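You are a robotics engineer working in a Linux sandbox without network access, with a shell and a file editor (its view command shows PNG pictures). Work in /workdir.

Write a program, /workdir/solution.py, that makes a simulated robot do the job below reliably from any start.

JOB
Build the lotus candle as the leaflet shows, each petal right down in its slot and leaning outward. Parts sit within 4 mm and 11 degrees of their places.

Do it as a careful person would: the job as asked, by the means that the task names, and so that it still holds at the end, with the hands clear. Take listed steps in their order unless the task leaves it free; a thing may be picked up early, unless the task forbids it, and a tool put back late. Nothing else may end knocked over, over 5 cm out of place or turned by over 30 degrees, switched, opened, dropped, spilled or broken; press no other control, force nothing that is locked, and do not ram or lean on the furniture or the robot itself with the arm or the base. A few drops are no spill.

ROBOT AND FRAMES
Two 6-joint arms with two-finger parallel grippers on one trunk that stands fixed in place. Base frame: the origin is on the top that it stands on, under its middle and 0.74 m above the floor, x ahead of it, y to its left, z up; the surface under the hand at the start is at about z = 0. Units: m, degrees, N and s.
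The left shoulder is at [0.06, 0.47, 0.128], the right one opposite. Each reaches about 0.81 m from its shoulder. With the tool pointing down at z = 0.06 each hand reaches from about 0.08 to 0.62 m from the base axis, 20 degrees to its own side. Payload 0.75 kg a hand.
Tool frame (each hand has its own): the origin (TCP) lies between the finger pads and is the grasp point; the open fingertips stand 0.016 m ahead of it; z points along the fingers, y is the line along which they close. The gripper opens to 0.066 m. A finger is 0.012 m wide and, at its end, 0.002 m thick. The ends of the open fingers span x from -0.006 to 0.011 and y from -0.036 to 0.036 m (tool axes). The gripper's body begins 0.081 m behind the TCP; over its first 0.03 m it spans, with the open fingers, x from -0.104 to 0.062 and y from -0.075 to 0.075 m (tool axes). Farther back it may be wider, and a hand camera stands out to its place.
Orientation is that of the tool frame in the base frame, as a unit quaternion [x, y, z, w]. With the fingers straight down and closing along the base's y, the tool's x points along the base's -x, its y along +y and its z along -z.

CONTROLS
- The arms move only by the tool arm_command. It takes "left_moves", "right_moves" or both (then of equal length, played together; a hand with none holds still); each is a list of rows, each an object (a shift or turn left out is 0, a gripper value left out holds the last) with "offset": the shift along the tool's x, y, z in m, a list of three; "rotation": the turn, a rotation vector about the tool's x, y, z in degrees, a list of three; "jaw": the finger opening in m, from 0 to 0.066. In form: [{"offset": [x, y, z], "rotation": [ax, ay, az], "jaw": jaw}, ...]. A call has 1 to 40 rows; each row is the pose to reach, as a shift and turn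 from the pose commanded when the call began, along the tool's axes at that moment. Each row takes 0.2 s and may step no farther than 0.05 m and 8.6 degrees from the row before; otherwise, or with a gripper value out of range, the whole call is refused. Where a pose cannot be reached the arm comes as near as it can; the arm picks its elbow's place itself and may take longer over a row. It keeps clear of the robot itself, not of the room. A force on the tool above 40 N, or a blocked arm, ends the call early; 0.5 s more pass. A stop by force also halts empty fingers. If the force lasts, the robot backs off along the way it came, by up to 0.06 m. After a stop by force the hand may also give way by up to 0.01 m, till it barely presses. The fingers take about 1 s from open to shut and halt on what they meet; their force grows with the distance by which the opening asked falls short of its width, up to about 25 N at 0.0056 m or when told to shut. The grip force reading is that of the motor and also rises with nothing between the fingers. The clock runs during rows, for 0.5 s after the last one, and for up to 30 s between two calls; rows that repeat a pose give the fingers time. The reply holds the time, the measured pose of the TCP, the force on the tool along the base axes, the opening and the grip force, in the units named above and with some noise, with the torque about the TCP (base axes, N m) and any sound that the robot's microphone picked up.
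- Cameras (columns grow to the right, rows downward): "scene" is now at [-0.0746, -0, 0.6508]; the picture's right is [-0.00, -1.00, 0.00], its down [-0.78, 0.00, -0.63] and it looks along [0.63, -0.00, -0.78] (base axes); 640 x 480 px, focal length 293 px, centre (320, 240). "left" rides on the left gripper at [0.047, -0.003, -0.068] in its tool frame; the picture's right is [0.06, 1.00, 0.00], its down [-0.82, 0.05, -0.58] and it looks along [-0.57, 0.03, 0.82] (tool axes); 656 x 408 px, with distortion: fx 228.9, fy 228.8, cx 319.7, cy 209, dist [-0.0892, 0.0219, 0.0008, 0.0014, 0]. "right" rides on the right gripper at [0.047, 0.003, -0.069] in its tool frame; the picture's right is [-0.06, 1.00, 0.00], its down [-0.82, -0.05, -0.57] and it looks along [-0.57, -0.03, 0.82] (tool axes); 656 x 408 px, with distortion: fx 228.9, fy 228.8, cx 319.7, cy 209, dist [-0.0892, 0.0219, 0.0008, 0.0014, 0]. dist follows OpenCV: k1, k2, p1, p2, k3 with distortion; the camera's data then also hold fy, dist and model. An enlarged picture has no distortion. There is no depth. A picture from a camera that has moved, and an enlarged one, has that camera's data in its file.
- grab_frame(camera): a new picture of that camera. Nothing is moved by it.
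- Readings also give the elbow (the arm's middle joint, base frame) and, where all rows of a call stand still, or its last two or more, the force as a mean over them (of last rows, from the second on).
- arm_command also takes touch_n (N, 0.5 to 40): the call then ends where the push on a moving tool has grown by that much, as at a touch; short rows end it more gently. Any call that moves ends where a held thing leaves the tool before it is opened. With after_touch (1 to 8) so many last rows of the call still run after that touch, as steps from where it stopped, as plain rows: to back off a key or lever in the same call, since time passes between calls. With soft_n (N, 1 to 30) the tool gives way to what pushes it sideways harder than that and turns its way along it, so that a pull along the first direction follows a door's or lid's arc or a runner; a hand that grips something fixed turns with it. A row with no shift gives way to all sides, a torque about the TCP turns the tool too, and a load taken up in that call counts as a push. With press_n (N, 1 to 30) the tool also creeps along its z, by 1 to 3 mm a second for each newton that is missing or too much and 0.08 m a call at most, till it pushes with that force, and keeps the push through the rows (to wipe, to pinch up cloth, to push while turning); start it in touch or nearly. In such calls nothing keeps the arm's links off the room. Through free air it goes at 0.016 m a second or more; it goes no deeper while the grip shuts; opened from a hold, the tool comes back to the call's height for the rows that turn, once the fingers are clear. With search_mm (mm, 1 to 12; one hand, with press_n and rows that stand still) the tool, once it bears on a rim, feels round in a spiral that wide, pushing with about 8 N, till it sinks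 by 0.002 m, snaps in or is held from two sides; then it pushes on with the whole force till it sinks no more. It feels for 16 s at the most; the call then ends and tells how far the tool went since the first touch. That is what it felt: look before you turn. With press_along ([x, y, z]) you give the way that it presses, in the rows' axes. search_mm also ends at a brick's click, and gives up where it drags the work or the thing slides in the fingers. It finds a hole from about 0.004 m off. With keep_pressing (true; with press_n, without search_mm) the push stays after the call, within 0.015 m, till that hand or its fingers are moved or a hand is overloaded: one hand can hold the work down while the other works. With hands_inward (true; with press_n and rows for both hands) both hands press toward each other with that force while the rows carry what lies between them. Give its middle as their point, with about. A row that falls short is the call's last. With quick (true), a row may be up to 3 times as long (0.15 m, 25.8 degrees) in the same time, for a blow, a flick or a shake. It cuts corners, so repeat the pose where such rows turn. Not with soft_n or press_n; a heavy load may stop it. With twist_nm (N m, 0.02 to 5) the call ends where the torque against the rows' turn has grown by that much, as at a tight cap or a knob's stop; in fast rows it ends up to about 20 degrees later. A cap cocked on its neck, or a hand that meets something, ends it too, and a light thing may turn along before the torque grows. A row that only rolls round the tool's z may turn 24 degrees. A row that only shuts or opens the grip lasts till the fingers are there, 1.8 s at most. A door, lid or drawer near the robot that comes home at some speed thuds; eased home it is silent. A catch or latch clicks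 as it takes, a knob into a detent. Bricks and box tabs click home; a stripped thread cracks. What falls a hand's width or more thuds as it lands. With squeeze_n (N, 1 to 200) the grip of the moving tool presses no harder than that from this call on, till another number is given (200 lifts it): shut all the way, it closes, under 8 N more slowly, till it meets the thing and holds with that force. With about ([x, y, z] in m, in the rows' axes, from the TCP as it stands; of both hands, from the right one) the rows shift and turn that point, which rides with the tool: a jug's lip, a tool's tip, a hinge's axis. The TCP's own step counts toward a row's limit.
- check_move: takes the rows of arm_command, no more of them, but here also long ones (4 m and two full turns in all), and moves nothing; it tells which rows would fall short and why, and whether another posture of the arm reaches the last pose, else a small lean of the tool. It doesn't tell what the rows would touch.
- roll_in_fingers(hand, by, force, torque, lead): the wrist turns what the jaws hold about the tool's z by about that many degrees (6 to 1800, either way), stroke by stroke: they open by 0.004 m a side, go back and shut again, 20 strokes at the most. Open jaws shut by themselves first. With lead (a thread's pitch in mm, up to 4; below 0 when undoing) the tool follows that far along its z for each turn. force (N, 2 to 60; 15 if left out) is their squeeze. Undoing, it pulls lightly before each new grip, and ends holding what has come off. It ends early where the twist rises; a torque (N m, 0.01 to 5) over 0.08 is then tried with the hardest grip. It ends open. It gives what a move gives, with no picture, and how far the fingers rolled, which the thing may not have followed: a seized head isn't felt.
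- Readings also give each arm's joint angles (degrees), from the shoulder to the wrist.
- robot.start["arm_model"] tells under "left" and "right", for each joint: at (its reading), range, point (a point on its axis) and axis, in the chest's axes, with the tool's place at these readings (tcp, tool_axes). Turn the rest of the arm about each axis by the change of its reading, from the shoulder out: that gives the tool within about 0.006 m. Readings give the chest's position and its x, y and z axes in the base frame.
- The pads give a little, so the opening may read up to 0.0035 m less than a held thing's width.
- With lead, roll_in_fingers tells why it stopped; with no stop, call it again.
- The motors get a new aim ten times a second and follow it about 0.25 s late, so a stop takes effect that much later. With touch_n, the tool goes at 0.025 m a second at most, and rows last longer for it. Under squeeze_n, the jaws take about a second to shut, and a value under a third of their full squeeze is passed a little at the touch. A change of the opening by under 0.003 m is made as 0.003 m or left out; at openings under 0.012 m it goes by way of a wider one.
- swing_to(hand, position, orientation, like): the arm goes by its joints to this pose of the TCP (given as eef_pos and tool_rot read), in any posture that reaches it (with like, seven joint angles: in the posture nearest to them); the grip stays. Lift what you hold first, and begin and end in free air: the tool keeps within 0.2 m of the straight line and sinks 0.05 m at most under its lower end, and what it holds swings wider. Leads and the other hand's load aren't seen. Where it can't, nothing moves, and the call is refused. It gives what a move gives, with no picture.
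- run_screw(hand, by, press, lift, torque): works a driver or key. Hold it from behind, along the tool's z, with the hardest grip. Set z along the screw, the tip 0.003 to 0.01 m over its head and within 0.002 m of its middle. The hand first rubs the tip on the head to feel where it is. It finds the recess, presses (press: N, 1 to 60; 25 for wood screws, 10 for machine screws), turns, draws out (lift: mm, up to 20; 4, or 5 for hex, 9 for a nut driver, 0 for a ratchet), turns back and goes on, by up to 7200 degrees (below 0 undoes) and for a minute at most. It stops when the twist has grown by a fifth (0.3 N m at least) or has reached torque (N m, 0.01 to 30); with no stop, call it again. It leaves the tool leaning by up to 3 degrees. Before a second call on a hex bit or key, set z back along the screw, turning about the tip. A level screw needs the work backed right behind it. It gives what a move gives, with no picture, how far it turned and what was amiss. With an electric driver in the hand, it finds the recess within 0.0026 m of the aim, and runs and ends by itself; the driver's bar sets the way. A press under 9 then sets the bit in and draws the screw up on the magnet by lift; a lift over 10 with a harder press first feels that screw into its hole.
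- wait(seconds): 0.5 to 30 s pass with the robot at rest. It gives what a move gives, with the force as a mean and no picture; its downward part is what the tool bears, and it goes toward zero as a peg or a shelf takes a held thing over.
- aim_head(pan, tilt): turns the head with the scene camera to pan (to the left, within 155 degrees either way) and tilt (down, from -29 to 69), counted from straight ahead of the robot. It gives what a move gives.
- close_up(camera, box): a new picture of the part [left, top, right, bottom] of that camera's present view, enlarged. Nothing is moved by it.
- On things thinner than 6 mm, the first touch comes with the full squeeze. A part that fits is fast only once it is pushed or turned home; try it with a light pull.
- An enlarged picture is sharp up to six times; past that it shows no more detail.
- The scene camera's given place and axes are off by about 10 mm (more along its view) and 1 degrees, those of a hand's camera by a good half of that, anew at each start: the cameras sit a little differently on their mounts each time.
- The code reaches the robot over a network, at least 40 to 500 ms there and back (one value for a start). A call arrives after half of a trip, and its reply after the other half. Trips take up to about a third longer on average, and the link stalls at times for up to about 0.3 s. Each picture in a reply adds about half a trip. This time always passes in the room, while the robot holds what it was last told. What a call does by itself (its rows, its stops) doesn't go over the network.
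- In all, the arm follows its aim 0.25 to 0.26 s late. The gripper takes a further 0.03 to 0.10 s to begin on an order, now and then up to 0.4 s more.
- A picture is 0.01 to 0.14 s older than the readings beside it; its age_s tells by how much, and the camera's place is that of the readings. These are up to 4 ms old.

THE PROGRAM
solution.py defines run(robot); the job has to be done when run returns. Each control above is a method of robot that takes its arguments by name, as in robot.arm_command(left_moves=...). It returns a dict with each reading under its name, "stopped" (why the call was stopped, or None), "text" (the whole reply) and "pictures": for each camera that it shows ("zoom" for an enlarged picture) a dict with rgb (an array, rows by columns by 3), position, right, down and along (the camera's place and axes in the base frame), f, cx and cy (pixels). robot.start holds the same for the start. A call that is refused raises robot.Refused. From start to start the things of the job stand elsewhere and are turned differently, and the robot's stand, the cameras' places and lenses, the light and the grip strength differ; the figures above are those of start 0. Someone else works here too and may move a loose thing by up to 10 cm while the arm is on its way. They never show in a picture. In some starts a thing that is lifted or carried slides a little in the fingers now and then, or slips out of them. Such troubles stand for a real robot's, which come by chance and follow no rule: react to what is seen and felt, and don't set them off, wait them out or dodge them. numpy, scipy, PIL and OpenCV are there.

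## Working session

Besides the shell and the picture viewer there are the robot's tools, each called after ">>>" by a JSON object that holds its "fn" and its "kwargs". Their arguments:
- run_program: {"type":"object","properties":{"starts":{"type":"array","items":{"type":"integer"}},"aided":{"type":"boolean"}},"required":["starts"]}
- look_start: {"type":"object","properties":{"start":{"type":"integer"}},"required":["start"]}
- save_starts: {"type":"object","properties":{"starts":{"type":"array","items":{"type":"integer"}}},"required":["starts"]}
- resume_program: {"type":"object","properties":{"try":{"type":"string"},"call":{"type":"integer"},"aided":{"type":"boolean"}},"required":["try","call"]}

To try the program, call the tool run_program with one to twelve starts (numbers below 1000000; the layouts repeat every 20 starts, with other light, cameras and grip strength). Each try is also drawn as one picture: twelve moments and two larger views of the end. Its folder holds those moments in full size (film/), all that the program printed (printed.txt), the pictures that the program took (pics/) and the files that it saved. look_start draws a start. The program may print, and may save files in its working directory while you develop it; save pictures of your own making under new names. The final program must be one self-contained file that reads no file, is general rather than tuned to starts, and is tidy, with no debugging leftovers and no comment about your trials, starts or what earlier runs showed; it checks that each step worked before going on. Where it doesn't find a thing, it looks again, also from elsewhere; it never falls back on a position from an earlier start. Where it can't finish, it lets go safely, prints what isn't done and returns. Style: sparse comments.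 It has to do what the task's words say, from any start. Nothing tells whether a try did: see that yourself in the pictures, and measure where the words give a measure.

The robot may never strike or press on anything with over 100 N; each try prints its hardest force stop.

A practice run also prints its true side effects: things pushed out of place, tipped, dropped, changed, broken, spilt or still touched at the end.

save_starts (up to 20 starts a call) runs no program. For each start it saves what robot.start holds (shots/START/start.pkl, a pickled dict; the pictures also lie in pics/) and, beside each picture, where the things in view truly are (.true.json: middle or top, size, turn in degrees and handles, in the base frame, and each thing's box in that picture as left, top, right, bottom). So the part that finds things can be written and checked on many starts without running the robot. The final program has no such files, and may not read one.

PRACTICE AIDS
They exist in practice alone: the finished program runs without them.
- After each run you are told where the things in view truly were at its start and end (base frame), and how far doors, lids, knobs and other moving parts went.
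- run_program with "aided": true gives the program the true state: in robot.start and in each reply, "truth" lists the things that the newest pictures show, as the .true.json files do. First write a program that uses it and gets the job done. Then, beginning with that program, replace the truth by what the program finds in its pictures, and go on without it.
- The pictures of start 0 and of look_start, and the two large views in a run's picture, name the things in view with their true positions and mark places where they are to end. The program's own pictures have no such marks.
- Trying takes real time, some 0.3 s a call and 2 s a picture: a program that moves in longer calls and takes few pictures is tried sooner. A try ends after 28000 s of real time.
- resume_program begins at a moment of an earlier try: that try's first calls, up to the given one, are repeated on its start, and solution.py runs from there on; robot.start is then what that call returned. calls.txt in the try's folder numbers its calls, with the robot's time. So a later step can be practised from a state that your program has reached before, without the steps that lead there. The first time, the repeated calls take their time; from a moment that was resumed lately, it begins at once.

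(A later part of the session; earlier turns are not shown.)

View /workdir/v/a.png

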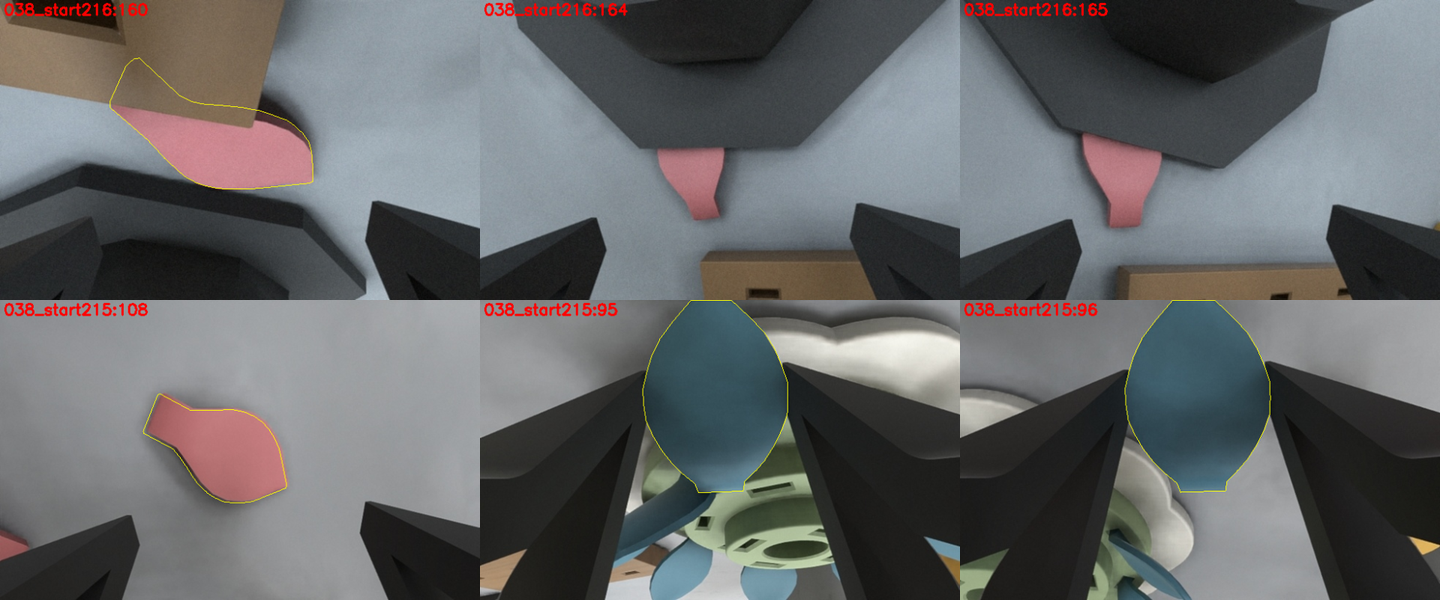

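```bash
cd /workdir && cmp solution.py solution_036.py && echo same && wc -l src/*.py && cat build.sh
```

```text
same
   200 src/arm.py
   116 src/base.py
    54 src/calib.py
    94 src/dev.py
   256 src/eyes.py
   216 src/find.py
   107 src/geo.py
   515 src/job.py
    68 src/kin.py
   397 src/plan.py
   192 src/room.py
    91 src/route.py
   231 src/shape.py
   236 src/view.py
    30 src/x1.py
    32 src/x2.py
    35 src/x3.py
    23 src/x4.py
  2893 total
#!/bin/bash
# ./build.sh [dev [extra]]
cd /workdir/src && cat geo.py kin.py view.py base.py shape.py room.py find.py arm.py calib.py plan.py route.py eyes.py job.py ${1:+dev.py} ${2:+$2.py} > ../solution.py && cd .. && python -c "import ast;ast.parse(open('solution.py').read())" && wc -l solution.py
```

```bash
cd /workdir && sed -n 1,420p src/job.py
```

```text
# ---------------------------------------------------------------- the job

STEPS = [[("blue", i) for i in (0, 2, 4, 6)], [("blue", i) for i in (1, 3, 5, 7)],
         [("pink", i) for i in (1, 3, 5)], [("pink", i) for i in (0, 2, 4)],
         [("white", i) for i in range(4)], [("wax", 0)]]
CLOSE = [4, 3, 2, 1, 0.6, 0.4]


class Job:
    def __init__(self, robot):
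        self.link = Link(robot)
        self.arms = [Arm(self.link, side) for side in ("left", "right")]
        self.room = Room([arm.kin.shoulder * [1, 1, 0] for arm in self.arms])
        self.eyes = Eyes(self.link, self.room)
        self.held = None
        self.busy = None
        self.surveyed = None
        self.followed = False
        self.stalls = 0

    # ---- moving about

    def router(self, arm, share=1.0):
        held = self.held if self.held and self.held.arm is arm else None
        points = [HAND_POINTS, finger_points(arm.opening), finger_points(arm.opening if held else JAW_OPEN - 0.012)]
        if held:
            points.append(apply(inv(held.grip.pose), held.part.shape.cloud))
        margin = 32 * MM if self.room.clutter else 15 * MM
        return Router(arm, self.room.heights(held and held.part), np.vstack(points), share * margin)

    def travel(self, arm, goal, jaw=None, descend=True):
        """Crosses over to above the goal and, unless told not to, goes down to it."""
        if self.busy not in (None, arm):
            self.park()
        self.busy = arm
        way = next(filter(None, (self.router(arm, share).way(goal) for share in (1.0, 0.6, 0.2))), None)
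        if way is None:
            raise Trouble(f"no free way for the {arm.side} arm")
        arm.follow((way[:1], 0.7), *[([q], 1.0) for q in way[1:]], *[([goal], 0.6)] * descend, jaw=jaw)

    def park(self):
        if self.busy:
            self.travel(self.busy, PARK)
            self.busy.swing(PARK)
            self.busy = None

    def plan(self, method, *arguments):
        """The plan with full margins, or the lenient one where that is much better."""
        strict = method(Planner(self.room, self.arms), *arguments)
        if strict and strict.cost < AIMLESS:
            return strict
        lenient = method(Planner(self.room, self.arms, lenient=True), *arguments)
        return lenient if lenient and (strict is None or lenient.cost + 3 < strict.cost) else strict

    def reach(self, arm, tool):
        q = arm.solve(tool, 0.3 * DEG)
        if q is None:
            raise Trouble(f"out of the {arm.side} arm's reach")
        return q

    # ---- getting ready

    def calibrate(self):
        """Learns how the arms and cameras truly sit; tells whether the base stayed put meanwhile."""
        room, eyes = self.room, self.eyes
        scene, seen = eyes.sight_base()
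        eyes.anchor(scene, seen, levelled(seen))
        room.leaflet = find_leaflet(scene, room.base)
        calibration, before = Calibration(self.arms, room.base), room.base
        for arm in self.arms:
            options = self.router(arm, 1.1).viewpoints(room.base[:3, 3] + [0, 0, 0.04], (0.165, 0.2, 0.24), 55 * DEG)
            postures = most_different([q for q, _ in options], 14)
            for q in sorted(postures[:8], key=lambda q: q[5]) + postures[8:]:
                if calibration.count(arm) < 8 and self.router(arm, 0.6).way(q):
                    self.travel(arm, q)
                    self.sight_for(calibration, arm)
            self.park()
        scene, seen = eyes.sight_base()
        seen = max((seen @ rz(angle) for angle in (0, math.pi)), key=lambda T: T[:2, 0] @ before[:2, 0])
        stayed = norm(seen[:2, 3] - before[:2, 3]) < 2.5 * MM and abs(wrap(heading(seen) - heading(before))) < DEG
        if not stayed or min(map(calibration.count, self.arms)) < 5 or np.median(calibration.misfits()) > 4:
            return False
        eyes.anchor(scene, seen, calibration.base)
        room.leaflet = find_leaflet(scene, room.base)
        return True

    def sight_for(self, calibration, arm):
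        known, model = calibration.count(arm), self.eyes.model
        view = self.eyes.hand(arm, calibration.base[:3, 3] + [0, 0, 0.03], 0.125 if known < 3 else 0.1)
        if not known:
            view.cast = rough_cast(view.rgb)
        fit = fit_base(model, view, calibration.base, *(((-8, -4, 0, 4, 8), 35) if known < 3 else ((-2, 0, 2), 12)))
        if fit.score > 0.5:
            arm.cast = (arm.cast * known + model.colour_cast(view, fit.pose)) / (known + 1)
            calibration.add(arm, view, fit)

    # ---- looking at loose parts

    def outlooks(self, point, distances, without):
        """An arm that can look at the point, and its postures with their lines of sight and how hidden the point is."""
        fixtures = self.room.fixtures()
        clouds = [apply(part.pose, part.shape.cloud) for part in self.room.parts if part is not without]
        others = np.vstack([point] + clouds)

        def hidden(ray):
            along = (point - others) @ ray
            return np.sum((along > 5 * MM) & (np.linalg.norm(np.cross(point - others, ray), axis=1) < 15 * MM)) / 100

        for arm in sorted(self.arms, key=lambda arm: norm(point - arm.kin.shoulder) - 0.15 * (arm is self.busy)):
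            for far in distances:
                free = [(q, ray, hidden(ray)) for q, ray in self.router(arm).viewpoints(point, [far], 48 * DEG)
                        if fixtures.clearance(point - np.outer(np.linspace(0.02, far, 40), ray)) > 0]
                if len(free) > 3:
                    return arm, free
        return None, []

    def examine(self, part):
        """Finds from two sides how a loose part lies."""
        room, point = self.room, part.middle
        arm, options = self.outlooks(point, (0.15, 0.19, 0.24, 0.3), part)
        missed = self.eyes.missed(part)
        options = options[missed % 3::3] if missed and len(options) > 8 else options
        views, rays = [], []
        for _ in range(2 if options else 0):
            def awkward(option):
                apart = min([math.acos(min(1.0, option[1] @ ray)) for ray in rays], default=0.0)
                wanted = abs(apart - 45 * DEG) if rays else abs(math.acos(-option[1][2]) - (15 + 10 * missed) * DEG)
                return wanted + 0.12 * np.abs(option[0] - arm.q).max() + 0.7 * option[2]

            q, ray, _ = min(options, key=awkward)
            self.travel(arm, q, jaw=JAW_OPEN)
            views.append(self.eyes.hand(arm, point, 0.09 if part.shape.kind == "wax" else 0.06))
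            rays.append(ray)
        room.parts.remove(part)
        found = views and self.eyes.identify(views, part.shape, point)
        if not found:
            self.eyes.phantoms.append(part)
            raise Trouble(f"no {NAMES[part.shape.kind]} where one was seen")
        found.failures = part.failures
        self.eyes.adopt(found)

    def search(self, shape):
        """Looks with the hands for a part that the head camera does not see: in the flower, then all over the table."""
        room, centre = self.room, self.room.base[:3, 3] + [0, 0, 0.04]
        edges = [] if room.leaflet is None else list(apply(room.leaflet, [[0.06, 0.25, 0.02], [0.06, -0.25, 0.02]]))
        grid = [np.array([x, y, 0.03]) for x in (0.12, 0.3, 0.48) for y in (-0.5, -0.3, -0.1, 0.1, 0.3, 0.5)]
        grid.sort(key=lambda point: (point[1] < 0, norm(point - centre)))
        sights = [(centre + 0.08 * way, 0.09, -way) for way in circle(6)]
        sights += [(point, 0.15, np.zeros(3)) for point in edges + grid]
        for point, radius, slant in [(centre, 0.12, np.zeros(3))] + sights:
            arm, options = self.outlooks(point, (0.22, 0.28), None)
            if options:
                costs = [ray @ ([0, 0, 1] - slant) + 0.03 * np.abs(q - arm.q).max() for q, ray, _ in options]
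                self.travel(arm, options[np.argmin(costs)][0], jaw=JAW_OPEN)
                for part, score in Finder(self.eyes.hand(arm, point, radius), shape, room, room.parts).parts():
                    if score > 0.45 and self.eyes.believes(part, score):
                        room.parts.append(part)
                        return True
        return False

    # ---- picking up

    def fetch(self, hop):
        arm, part, grip, room = hop.arm, hop.part, hop.grip, self.room
        part.pose = hop.source
        tool = part.pose @ grip.pose
        postures = [self.reach(arm, T) for T in (tool @ shift(z=-STANDOFF), tool)]
        if min(leeway(arm, q, grip.opening) for q in postures) < DOUBT:
            self.travel(arm, postures[0], jaw=grip.opening, descend=False)
            if arm.would_fall_short(postures):
                room.vain.append((tool, 8 * DEG))
                return
        part.failures += 1
        self.travel(arm, postures[0], jaw=grip.opening)
        fit = self.last_look(arm, part)
        if fit.score < (0.3 if grip.pinches else max(0.75 - 0.05 * part.failures, 0.5)):
            part.racked = part.examined = False
            print(f"The {NAMES[part.shape.kind]} is not as expected; looking again.")
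            return
        slip = apply(fit.pose, part.shape.middle) - part.middle
        if norm(slip[:2]) > (6 if part.sunk else 3.5) * MM or gap(part.pose, fit.pose)[1] > 8 * DEG:
            part.pose, part.examined = room.settled(part, fit.pose), True
            return
        room.vain.append((tool, 14 * DEG))
        try:
            self.grasp(hop, fit.pose, fit.pose @ grip.pose)
        except Trouble:
            part.racked = part.examined = False
            raise
        if part.slot:
            room.vain.pop()
        if part.sunk:
            self.draw_out()
        else:
            aside = room.out_from_under(apply(fit.pose, part.shape.cloud))
            if aside.any():
                arm.glide(moved(arm.pose, aside + [0, 0, 3 * MM]), 0.15)
            arm.glide(moved(arm.pose, [0, 0, 22 * MM]), 0.2)
            self.see_held()

    def draw_out(self):
        """Draws the gripped petal upright out of its slot, since a canted tab would take the rack along."""
        arm, part, start = self.held.arm, self.held.part, self.held.arm.pose
        tab = self.held.source @ shift(z=6 * MM)
        upright = shift(*tab[:3, 3]) @ rz(heading(tab)) @ inv(tab) @ start
        loosened = arm.line(moved(upright, [0, 0, MM]))
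        part.racked, part.slot = False, None
        arm.follow((loosened, 0.15), (arm.line(moved(upright, [0, 0, 23 * MM]), loosened[-1]), 0.2))
        if foot_hidden(part.shape, self.see_held(), part.pose):
            arm.glide(start, 0.15)
            part.pose = self.held.source
            self.let_go()
            raise Trouble(f"the {NAMES[part.shape.kind]} sticks in its rack")

    def last_look(self, arm, part):
        prior = Prior(part.pose, [5, 5, 2], [1.5, 1.5, 6], shift(*part.middle))
        return self.eyes.fit_part(self.eyes.hand(arm, part.middle, 0.042), part, prior, [6, 5] + CLOSE, part.sunk)

    def grasp(self, hop, source, tool):
        arm, part = hop.arm, hop.part
        near = arm.line(tool @ shift(z=-22 * MM))
        arm.follow((near, 0.4), (arm.line(tool, near[-1]), 0.2))
        arm.settle(tool, (1.5 if part.sunk else 0.8) * MM)
        if hop.grip.spare() < 2.5 * MM:
            arm.glide(moved(tool, [0, 0, -1.5 * MM]), 0.1, learn=False)
        if gap(arm.pose, tool)[0] < 5 * MM:
            self.held = Hop(hop.cost, arm, part, source, hop.grip.at(inv(source) @ arm.pose), hop.goal)
            arm.set_jaw(0.0, squeeze_n=200)
            if self.held.grips and -7 * MM < arm.opening - hop.grip.width < 3 * MM:
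                return
            self.held = None
            arm.set_jaw(hop.grip.opening)
        arm.glide(arm.pose @ shift(z=-STANDOFF), 0.3)
        raise Trouble(f"the grip missed the {NAMES[part.shape.kind]}")

    def see_held(self, wide=True, sunk=False):
        """Finds how the part lies in the fingers, and returns the view."""
        arm, part, grip = self.held.arm, self.held.part, self.held.grip
        if not self.held.grips:
            raise Trouble(f"the {NAMES[part.shape.kind]} has left the fingers")
        part.pose = arm.pose @ inv(grip.pose)
        view = self.eyes.hand(arm, apply(part.pose, part.shape.middle * 0.45), 0.046, holding=grip.width > 20 * MM)
        pivot = arm.pose @ shift(*apply(inv(grip.pose), grip.contacts.mean(0)))
        best = None
        for angle in (0, 18, -18, 36, -36, 60, -60, 90, -90):
            guess = pivot @ ry(angle * DEG) @ inv(pivot) @ part.pose
            wide = wide or best is not None
            prior = Prior(guess, 3, [6, 14 if wide else 5, 6], pivot)
            fit = self.eyes.fit_part(view, part, prior, [6] * wide + CLOSE, sunk)
            best = fit if best is None or fit.score * fit.area ** 2 > 1.1 * best.score * best.area ** 2 else best
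            if best.score > 0.58 or grip.pinches:
                break
        if best.score > 0.4:
            part.pose = best.pose
            self.held.grip = grip.at(inv(best.pose) @ arm.pose)
        return view

    def push(self, part, arm, tool, offset):
        """Pushes a part that no grip fits into the open."""
        self.room.vain.append((tool, 14 * DEG))
        postures = [self.reach(arm, T) for T in (tool @ shift(z=-STANDOFF), tool)]
        self.travel(arm, postures[0], jaw=FORK, descend=False)
        while arm.would_fall_short(postures + [self.reach(arm, moved(tool, offset))]):
            offset = 0.7 * offset
            if norm(offset) < 0.02:
                return
        self.travel(arm, postures[0])
        fit = self.last_look(arm, part)
        if fit.score > 0.55:
            tool = moved(tool, apply(fit.pose, part.shape.middle) - part.middle)
        part.examined, self.surveyed = False, None
        arm.glide(tool, 0.2)
        arm.settle(tool, MM)
        arm.glide(moved(tool, offset), 0.12, learn=False)
        arm.glide(moved(tool, offset - 6 * MM * unit(offset)), 0.2)
        arm.glide(moved(arm.pose, [0, 0, STANDOFF]), 0.3)

    def make_room(self, part):
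        """Frees a part that no grip fits, by pushing it or taking a neighbour away; tells whether it could."""
        planner = Planner(self.room, self.arms, lenient=True)
        push = planner.push(part)
        part.failures += 1
        if push and part.failures % 4:
            self.push(part, *push)
            return True
        options = []
        for other in (other for other in self.room.parts if other is not part):
            far = np.linalg.norm(apply(other.pose, other.shape.cloud) - part.middle - [0, 0, 0.02], axis=1).min()
            slots = [other.slot] if other.slot else self.room.free_slots(other.shape.kind)[:1]
            hop = planner.detour(other, slots) if far < (0.04 if other.slot else 0.09) else None
            options += [(far + 0.002 * hop.cost + 0.05 * bool(other.slot), hop)] if hop else []
        if options:
            hop = min(options, key=lambda option: option[0])[1]
            self.room.wedged += [part.middle] * bool(hop.part.slot)
            self.fetch(hop)
            part.examined = False
        return bool(options or push)

    # ---- putting down

    def deliver(self, slots):
        arm, part, grip = self.held.arm, self.held.part, self.held.grip
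        planner = Planner(self.room, self.arms, lenient=True)
        slots = [slot for slot in slots if slot[0] == part.shape.kind and not self.room.strays(part)]
        wanted = [self.held.goal] if self.held.goal in slots else slots
        options = [(*planner.seating(arm, grip, slot, part), slot) for slot in slots]
        cost, turned, slot = min(options, key=lambda option: option[0] + DETOUR * (option[2] not in wanted),
                                 default=(NEVER, None, None))
        if cost < NEVER and (slot in wanted or self.held.goal is None) and self.held.tries < 2:
            return self.seat(slot, turned)
        laying = self.plan(Planner.laying, arm, part, grip, wanted or self.room.free_slots(part.shape.kind)[:1])
        if laying:
            return self.lay(laying.pose, laying.rested)
        if cost < NEVER:
            return self.seat(slot, turned)
        self.set_down()

    def seat(self, slot, turned):
        arm, part, room = self.held.arm, self.held.part, self.room
        depth = part.shape.depth

        def tool_at(height, base, nudge=0.0):
            return room.seat(slot, base) @ shift(0, nudge, depth + height) @ turned @ self.held.grip.pose

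        self.travel(arm, self.reach(arm, tool_at(HOVER, room.base)), descend=False)
        planned = self.held.grip
        self.see_held()
        if gap(planned.pose, self.held.grip.pose)[1] > 6 * DEG or gap(planned.pose, self.held.grip.pose)[0] > 5 * MM:
            return
        followed, self.followed = self.followed, False
        if not self.eyes.base_in_place(arm) and not followed:
            return self.follow_base()
        self.held.tries += 1
        hover = self.reach(arm, tool_at(HOVER, room.base))
        arm.follow(([hover], 0.5), (arm.line(tool_at(5 * MM, room.base), hover), 0.25))
        for nudge in (0, 0, 0.9 * MM, -0.9 * MM):
            base = self.line_up(partial(tool_at, nudge=nudge))
            if self.push_home(partial(tool_at, base=base, nudge=nudge), room.seat(slot, base)):
                break
            sunk = room.seat(slot, base)[2, 3] + depth - part.pose[2, 3]
            arm.glide(moved(arm.pose, [0, 0, max(sunk + 6 * MM, MM)]), 0.15)
        else:
            arm.glide(moved(arm.pose, [0, 0, HOVER - 6 * MM]), 0.2)
            self.held.goal = None
            raise Trouble(f"the {NAMES[slot[0]]} does not go into its slot")
        self.let_go()
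        part.examined = True
        prior = Prior(part.pose, 2, 4)
        fit = self.eyes.fit_part(self.eyes.hand(arm, part.middle, 0.042), part, prior, CLOSE[1:], sunk=True)
        part.pose = room.base @ inv(base) @ fit.pose
        if fit.score > 0.4 and room.sits(part.pose, room.seat(slot), 2 * MM):
            part.slot, part.failures, self.stalls, room.vain = slot, 0, 0, []
            print(f"The {NAMES[slot[0]]} is seated ({len(room.seated)} of {sum(NEEDED.values())}).")
        else:
            part.examined = False

    def line_up(self, tool_at):
        """Brings the part's foot right over the slot; returns the base as the hand sees it."""
        arm, part, base = self.held.arm, self.held.part, self.room.base
        for _ in range(4):
            fit = self.eyes.fit_slots(self.see_held(wide=False))
            if fit.count > 15 and fit.score < 0.25:
                raise Trouble("the slot is not in sight")
            if fit.count > 15 and fit.score > 0.4:
                base = fit.pose
            goal = tool_at(3 * MM, base)
            miss = apply(goal @ inv(self.held.grip.pose), np.zeros(3)) - part.pose[:3, 3]
            if norm(miss[:2]) < 0.55 * MM and gap(goal, arm.pose)[1] < 2 * DEG:
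                break
            arm.glide(goal, 0.2)
            arm.settle(goal, 0.5 * MM, (1, 1, 0.2))
            if norm(miss[:2]) < 2 * MM and norm((arm.pose - goal)[:2, 3]) < 0.5 * MM:
                break
        return base

    def push_home(self, tool_at, seat):
        """Lowers the part into its slot, straightening it if it binds on the way; tells whether it is home."""
        arm, part = self.held.arm, self.held.part
        for beyond in (1.5 * MM, 2.5 * MM, 3.5 * MM):
            arm.glide(tool_at(-part.shape.depth - beyond), 0.08, learn=False)
            self.see_held(wide=False, sunk=True)
            if self.room.sits(part.pose, seat, 1.5 * MM):
                return True
            if part.pose[2, 3] - seat[2, 3] > part.shape.depth - 5 * MM:
                break
        return False

    def follow_base(self):
        print("The base is not where it was; looking for it.")
        arm = self.held.arm
        aside = shift(0.27, 0.8 * arm.kin.shoulder[1], 0.17) @ DOWN
        self.travel(arm, self.reach(arm, aside))
        self.eyes.track_base(self.eyes.scene())
        self.followed = True

    def let_go(self):
        arm, opening = self.held.arm, self.held.grip.opening
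        self.held = None
        arm.set_jaw(opening)
        back = arm.pose @ shift(z=-STANDOFF)
        arm.glide(back if arm.allows(arm.kin.inverse(back, arm.q), 0.0) else arm.pose @ shift(z=-STANDOFF / 2), 0.3)

    def lay(self, pose, rested):
        arm, part, planned = self.held.arm, self.held.part, self.held.grip
        self.travel(arm, self.reach(arm, moved(pose, [0, 0, STANDOFF]) @ planned.pose))
        self.see_held()
        if gap(planned.pose, self.held.grip.pose)[1] > 6 * DEG:
            return
        tool = pose @ planned.pose
        lowest = apply(tool @ inv(self.held.grip.pose), part.shape.corners)[..., 2].min()
        arm.glide(moved(tool, [0, 0, max(0.0, 0.3 * MM - lowest)]), 0.2)
        self.let_go()
        part.pose, part.examined = rested, gap(rested, pose)[1] < 20 * DEG

    def set_down(self):
        """Lowers whatever is held onto a free spot, as it hangs."""
        arm, part, grip = self.held.arm, self.held.part, self.held.grip
        planner = Planner(self.room, self.arms, lenient=True)
```

```bash
cd /workdir && sed -n 420,520p src/job.py && cat src/eyes.py
```

```text
        planner = Planner(self.room, self.arms, lenient=True)
        points = np.vstack([apply(inv(grip.pose), part.shape.cloud), finger_points(grip.opening)])
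        for spot, yaw in itertools.product(planner.free_spots(part), range(0, 360, 30)):
            tool = shift(*spot) @ rz(yaw * DEG) @ DOWN
            tool = moved(tool, [0, 0, MM - apply(tool, points)[:, 2].min()])
            if planner.strain(arm, tool, grip, STANDOFF, part) < NEVER:
                self.travel(arm, self.reach(arm, moved(tool, [0, 0, STANDOFF])))
                arm.glide(tool, 0.2)
                self.let_go()
                part.pose, part.examined = moved(part.shape.resting(ry(part.shape.flat[0])), spot), False
                return
        raise Trouble("no free spot on the table")

    # ---- the whole

    def open_slots(self):
        """The free slots of the present step, and those of later steps with the same kind of part."""
        steps = [free for step in STEPS for free in [[slot for slot in step if slot not in self.room.seated]] if free]
        slots = steps[0] if steps else []
        return slots, [slot for step in steps[1:] for slot in step if slot[0] == slots[0][0]]

    def advance(self):
        """Takes the next step; tells whether anything is left to try."""
        slots, later = self.open_slots()
        kind = slots[0][0] if slots else "done"
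        if self.held:
            self.deliver(slots)
            return True
        if self.surveyed != kind:
            self.park()
            self.eyes.survey()
            self.surveyed = kind
            return True
        if not slots:
            return False
        due = [part for part in self.room.parts if part.shape.kind == kind and not part.slot]
        parts = self.room.strays()[:1] or due
        unsure = [part for part in parts if not (part.racked or part.examined)]
        if unsure:
            self.examine(min(unsure, key=lambda part: norm(part.middle - (self.busy or self.arms[0]).pose[:3, 3])))
            return True
        hop = self.plan(Planner.next_hop, parts, slots, later)
        if hop:
            self.fetch(hop)
            return True
        self.stalls += 1
        if self.stalls > 14:
            return False
        return any(self.make_room(part) for part in parts) or self.search(SHAPES[kind])

    def recover(self):
        """Backs off upward after a stop and makes sure of what the hand holds."""
        arm = self.busy
        if arm:
            router = self.router(arm)
            height = min(apply(arm.pose, router.points)[:, 2].min() + 0.04, CRUISE)
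            arm.follow(([router.lifted(arm.q, height)], 0.3), learn=False)
            arm.swing(arm.q)
        if self.held and not self.held.grips:
            self.room.parts.remove(self.held.part)
            self.held = None

    def build(self):
        for arm in self.arms:
            arm.swing(PARK)
        if not any(self.calibrate() for _ in range(3)):
            raise Trouble("the arms could not be calibrated")
        troubles, shaken = 0, False
        for _ in range(300):
            try:
                if shaken:
                    self.recover()
                    shaken = False
                if not self.advance():
                    return
            except (Trouble, self.link.robot.Refused) as trouble:
                print(f"Trouble: {trouble}")
                troubles, shaken, self.surveyed = troubles + 1, True, None
                if troubles > 25:
                    raise

    def finish(self):
        if self.held:
            self.set_down()
        self.park()


def run(robot):
    job = Job(robot)
    for stage in (job.build, job.finish):
        try:
            stage()
        except (Trouble, robot.Refused) as trouble:
            print(f"Giving up: {trouble}")
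    missing = [f"{NAMES[kind]} {index + 1}" for kind in NEEDED for _, index in job.room.free_slots(kind)]
    print("Not seated: " + ", ".join(missing) if missing else "The lotus candle is built.")


# ---------------------------------------------------------------- taking and reading pictures

FINGER_MASK = stack([(16, -4, 8, 0, 2), (-38, -25, 21, 3.5, 24), (-50, -29, 29, 3.5, 27)])
BALL = unit(np.array([p for p in itertools.product((-1, 0, 1), repeat=3) if any(p)], float))
NAMES = {"blue": "blue petal", "pink": "pink petal", "white": "white petal", "wax": "candle"}
NEEDED = {"blue": 8, "pink": 6, "white": 4, "wax": 1}


@contextmanager
def covering(view, masks):
    """Hides those parts of the view for a while."""
    before = view.covered
    view.covered = before.copy()
    for mask in masks:
        view.covered |= cv2.dilate(mask, disc(3))
    try:
        yield
    finally:
        view.covered = before


def distance_to(view, part):
    return norm(part.middle - view.pose[:3, 3])


class Flower:
    """The base and what is seated in it, as one rigid model."""

    def __init__(self, model, room):
        self.model = model
        self.members = [(part.shape, inv(room.base) @ part.pose) for part in room.seated.values()]

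    def outline(self, view, pose):
        blue = [shape.rim(view, pose @ T)[1:] for shape, T in self.members if shape.kind == "blue"]
        if len(blue) < 4:
            return self.model.outline(view, pose)
        return *(np.vstack(column) for column in zip(*blue)), view.share("blue")

    def match(self, view, pose, reach, fine):
        found = []
        eye = apply(inv(pose), view.pose[:3, 3])
        with covering(view, []):
            for shape, T in sorted(self.members, key=lambda member: norm(apply(member[1], member[0].middle) - eye)):
                with shape.above(shape.depth + MM):
                    found.append(shape.match(view, pose @ T, reach, fine))
                found[-1].points = apply(T, found[-1].points)
                view.covered |= shape.mask(view, pose @ T)
            edges = self.model.match(view, pose, reach, fine)
        for name in ("points", "normals", "weights", "targets"):
            setattr(edges, name, np.concatenate([getattr(one, name) for one in found + [edges]]))
        return edges


class Eyes:
    def __init__(self, link, room):
        self.link, self.room = link, room
        self.model = BaseModel()
        self.head = link.robot.start["pictures"]["scene"]
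        self.correction = np.eye(4)
        self.cast = self.overview = None
        self.phantoms = []

    def zoom(self, camera, box):
        return self.link.call("close_up", camera=camera, box=[int(edge) for edge in box])["pictures"]["zoom"]

    def zoom_on(self, camera, picture, middle, radius):
        size = np.array(picture["rgb"].shape[1::-1])
        half = size * min(max(radius / size[1], 0.085), 0.5)
        corner = np.clip(middle - half, 0, size - 2 * half)
        return self.zoom(camera, np.r_[corner, corner + 2 * half])

    def scene(self):
        """The head camera's whole view, at twice its size."""
        h, w = np.array(self.head["rgb"].shape[:2]) // 2
        tiles = [[self.zoom("scene", [x, y, x + w, y + h]) for x in (0, w)] for y in (0, h)]
        picture = dict(tiles[0][0], rgb=np.vstack([np.hstack([tile["rgb"] for tile in row]) for row in tiles]))
        cast = rough_cast(picture["rgb"]) if self.cast is None else self.cast
        self.overview = View(picture, given_pose(picture) @ self.correction, cast)
        return self.overview

    def scene_at(self, point, radius, arm=None):
        """The head camera's view of what lies within radius of the point, with that arm covered."""
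        scene = self.overview
        ratio = self.head["f"] / scene.f
        picture = self.zoom_on("scene", self.head, scene.project(point) * ratio, radius * scene.scale(point) * ratio)
        view = View(picture, scene.pose, scene.cast)
        if arm:
            joints = [T[:3, 3] + BALL * 45 * MM for T in arm.kin.frames(arm.q)[1:5]]
            hand = apply(arm.pose, np.vstack([HAND_POINTS, finger_points(arm.opening)]))
            for points in (hand, np.vstack(joints[:2]), np.vstack(joints[1:])):
                view.cover(points)
        return view

    def hand(self, arm, point, radius, holding=False):
        """A hand camera's view of what lies within radius of the point, with the fingers covered."""
        whole = self.link.robot.start["pictures"][arm.side]
        local = apply(inv(arm.pose @ arm.mount), point)
        depth = max(local[2], 0.02)
        ideal = local[:2] / depth
        bent = ideal / (1 - whole["dist"][0] * (ideal @ ideal))
        middle = bent * whole["f"] + [whole["cx"], whole["cy"]]
        picture = self.zoom_on(arm.side, whole, middle, radius / depth * whole["f"])
        view = View(picture, arm.pose @ arm.mount, arm.cast, arm.read)
        for finger in both_sides(FINGER_MASK.reshape(-1, 3), arm.opening):
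            view.cover(apply(arm.pose, finger[finger[:, 0] > 0] if holding else finger))
        if self.room.behind_leaflet(point) * self.room.behind_leaflet(view.pose[:3, 3]) < 0:
            view.cover(apply(self.room.leaflet, LEAFLET.points))
        view.covered = cv2.dilate(view.covered, disc(2))
        return view

    def masks(self, view, parts):
        ahead = inv(view.pose)
        return [part.shape.mask(view, part.pose) for part in parts if apply(ahead, part.middle)[2] > 0.04]

    def in_front(self, view, part):
        """Masks of the other parts that hide this one or would be taken for it."""
        return self.masks(view, [other for other in self.room.parts if other is not part and (
            other.shape is part.shape or distance_to(view, other) < distance_to(view, part))])

    def fit_part(self, view, part, prior, reaches, sunk=False):
        shape = part.shape
        with covering(view, self.in_front(view, part)), shape.above(shape.depth + MM if sunk else -1):
            fit = align(shape, [view], prior.pose, prior, reaches)
            fit.score *= min(1.0, filling(shape, view, fit.pose) / 0.7)
            fit.area = view.share(shape.kind)[shape.mask(view, fit.pose) > view.covered].sum()
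        return fit

    def fit_slots(self, view):
        """The base as a hand camera sees it, by its free slots and its rim."""
        self.model.filled = set(self.room.seated)
        prior = Prior(self.room.base, [3, 3, 2], 0.5)
        with covering(view, self.masks(view, self.room.parts)):
            return align(self.model, [view], prior.pose, prior, [3, 2, 2, 1, 1, 0.6, 0.6, 0.4, 0.4])

    def fit_flower(self, view, guess, turns, reach):
        self.model.filled = set(self.room.seated)
        flower = Flower(self.model, self.room)
        tries = sorted((slide(flower, view, guess @ rz(angle * DEG), reach) for angle in turns), key=lambda t: -t[1])
        return max((align(flower, [view], pose, Prior(pose, [10, 10, 1], [0.3, 0.3, 5]), [5, 4, 3, 2, 1.5, 1, 0.6])
                    for pose, _ in tries[:3]), key=lambda fit: fit.score)

    def base_in_place(self, arm):
        """Whether that hand's camera, or else the head's, shows the base about where it was."""
        middle = self.room.base[:3, 3] + [0, 0, 0.035]
        for look in (lambda: self.hand(arm, middle, 0.1), lambda: self.scene_at(middle, 0.13, arm)):
            fit = self.fit_flower(look(), self.room.base, [0], 5)
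            if fit.score > 0.45 and fit.count > 40:
                far, turned = gap(self.room.base, levelled(fit.pose))
                if far > 2.5 * MM or turned > 1.5 * DEG:
                    self.room.move_base(levelled(fit.pose))
                return True
        return False

    def identify(self, views, shape, point):
        """The part of that shape near the point, as these hand views show it, or None."""
        room = self.room
        for i, rack in enumerate(room.racks):
            if np.abs(apply(inv(rack), point)[:2]).max() < 0.16:
                with ExitStack() as hiding:
                    for view in views:
                        hiding.enter_context(covering(view, self.masks(view, room.parts)))
                    room.racks[i] = align(RACK, views, rack, level_prior(rack, 2, 0.5), [4, 3, 2, 1.5]).pose
        best, top = None, 0.52
        for finder in [Finder(view, shape, room, room.parts) for view in views]:
            for anchor in sorted(finder.anchors(), key=lambda anchor: norm(anchor - finder.view.project(point)))[:2]:
                part, score = finder.part_at(anchor, views, 0.85) if top < 0.7 else (None, 0.0)
                if score > top:
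                    best, top = part, score
        if best and not best.racked and not room.slot_of(best):
            best.pose = room.settled(best, finder.fit(best.pose, False, True, views).pose)
        if best:
            best.pose = shape.wick_up(views, best.pose) if shape.kind == "wax" else best.pose
            best.examined = True
        return best

    def sight_base(self):
        """The scene, and the bare base as it shows there; the head turns if it must."""
        for pan in (None, 25, -25):
            if pan is not None:
                self.link.call("aim_head", pan=pan, tilt=50)
            scene = self.scene()
            spot = spot_base(scene)
            if spot is not None:
                close = self.scene_at(spot + [0, 0, 0.03], 0.125)
                fit = fit_base(self.model, close, shift(*spot), range(-90, 90, 6), 20)
                if fit.score > 0.45:
                    scene.cast = self.cast = self.model.colour_cast(close, fit.pose)
                    scene.shares.clear()
                    return scene, fit.pose
        raise Trouble("the base is not in sight")

    def anchor(self, scene, seen, base):
        """Corrects the head camera's pose so that the base, as seen, comes to lie at its true place."""
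        corrected = base @ inv(seen) @ scene.pose
        self.correction = self.correction @ inv(scene.pose) @ corrected
        scene.pose, self.room.base = corrected, base

    def track_base(self, scene):
        """Follows the base if it has been moved."""
        base = self.room.base
        fit = self.fit_flower(self.scene_at(base[:3, 3] + [0, 0, 0.04], 0.13), base, [0], 4)
        if fit.score < 0.5:
            guesses = [self.fit_flower(scene, base, range(-20, 21, 10), 120).pose[:3, 3], spot_base(scene)]
            for spot in (spot for spot in guesses if spot is not None and fit.score < 0.5):
                close = self.scene_at(spot + [0, 0, 0.04], 0.15)
                again = self.fit_flower(close, on_floor(*spot[:2], heading(base)), range(-42, 43, 6), 30)
                fit = max(fit, again, key=lambda one: one.score)
        if fit.score < 0.35:
            raise Trouble("the base is not in sight")
        if norm(fit.pose[:2, 3] - base[:2, 3]) > 1.5 * MM or abs(wrap(heading(fit.pose) - heading(base))) > DEG:
            self.room.move_base(levelled(fit.pose))

    def still_seated(self, view):
        """Frees the slots whose parts do not show in them."""
        for part in list(self.room.seated.values()):
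            nearer = [other for other in self.room.parts if distance_to(view, other) < distance_to(view, part)]
            with covering(view, self.masks(view, nearer)):
                inside = outline_points(part.shape, view, part.pose)
                if view.shows(inside).mean() > 0.25 and filling(part.shape, view, part.pose) < 0.35:
                    self.room.parts.remove(part)

    def missed(self, part):
        """How often such a part has been looked for in vain at its place."""
        return sum(other.shape is part.shape and norm(other.middle - part.middle) < 0.02 for other in self.phantoms)

    def believes(self, part, score):
        return self.missed(part) < (4 if score > 0.6 else 1)

    def adopt(self, part):
        """Adds a part that has been found; one that stands right in a free slot counts as seated."""
        part.slot = self.room.slot_of(part)
        self.room.parts.append(part)

    def survey(self):
        """Finds everything anew; the arms must be out of the way."""
        room, scene = self.room, self.scene()
        self.track_base(scene)
        room.racks = find_racks(scene) or room.racks
        if room.seated:
            self.still_seated(self.scene_at(room.base[:3, 3] + [0, 0, 0.05], 0.13))
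        earlier, room.parts = room.parts, list(room.seated.values())
        for kind, shape in SHAPES.items():
            wanted = NEEDED[kind] - sum(slot[0] == kind for slot in room.seated)
            found = Finder(scene, shape, room, room.seated.values()).parts() if wanted else []
            real = [part for part, score in sorted(found, key=lambda pair: -pair[1]) if self.believes(part, score)]
            unseen = [old for old in earlier if old.shape is shape and old.examined and not old.slot
                      and all(norm(old.middle - part.middle) > 0.02 for part in real)]
            for part in (real + unseen)[:wanted]:
                near = [old for old in earlier if old.shape is shape and norm(old.middle - part.middle) < 0.02]
                part.failures = max([old.failures for old in near], default=0)
                same = [old for old in near if old.examined and not old.slot and gap(old.pose, part.pose)[1] < 15 * DEG
                        and norm((old.middle - part.middle)[:2]) < 6 * MM]
                room.parts.append(same[0] if same else part)
        room.clutter = 0.0
```

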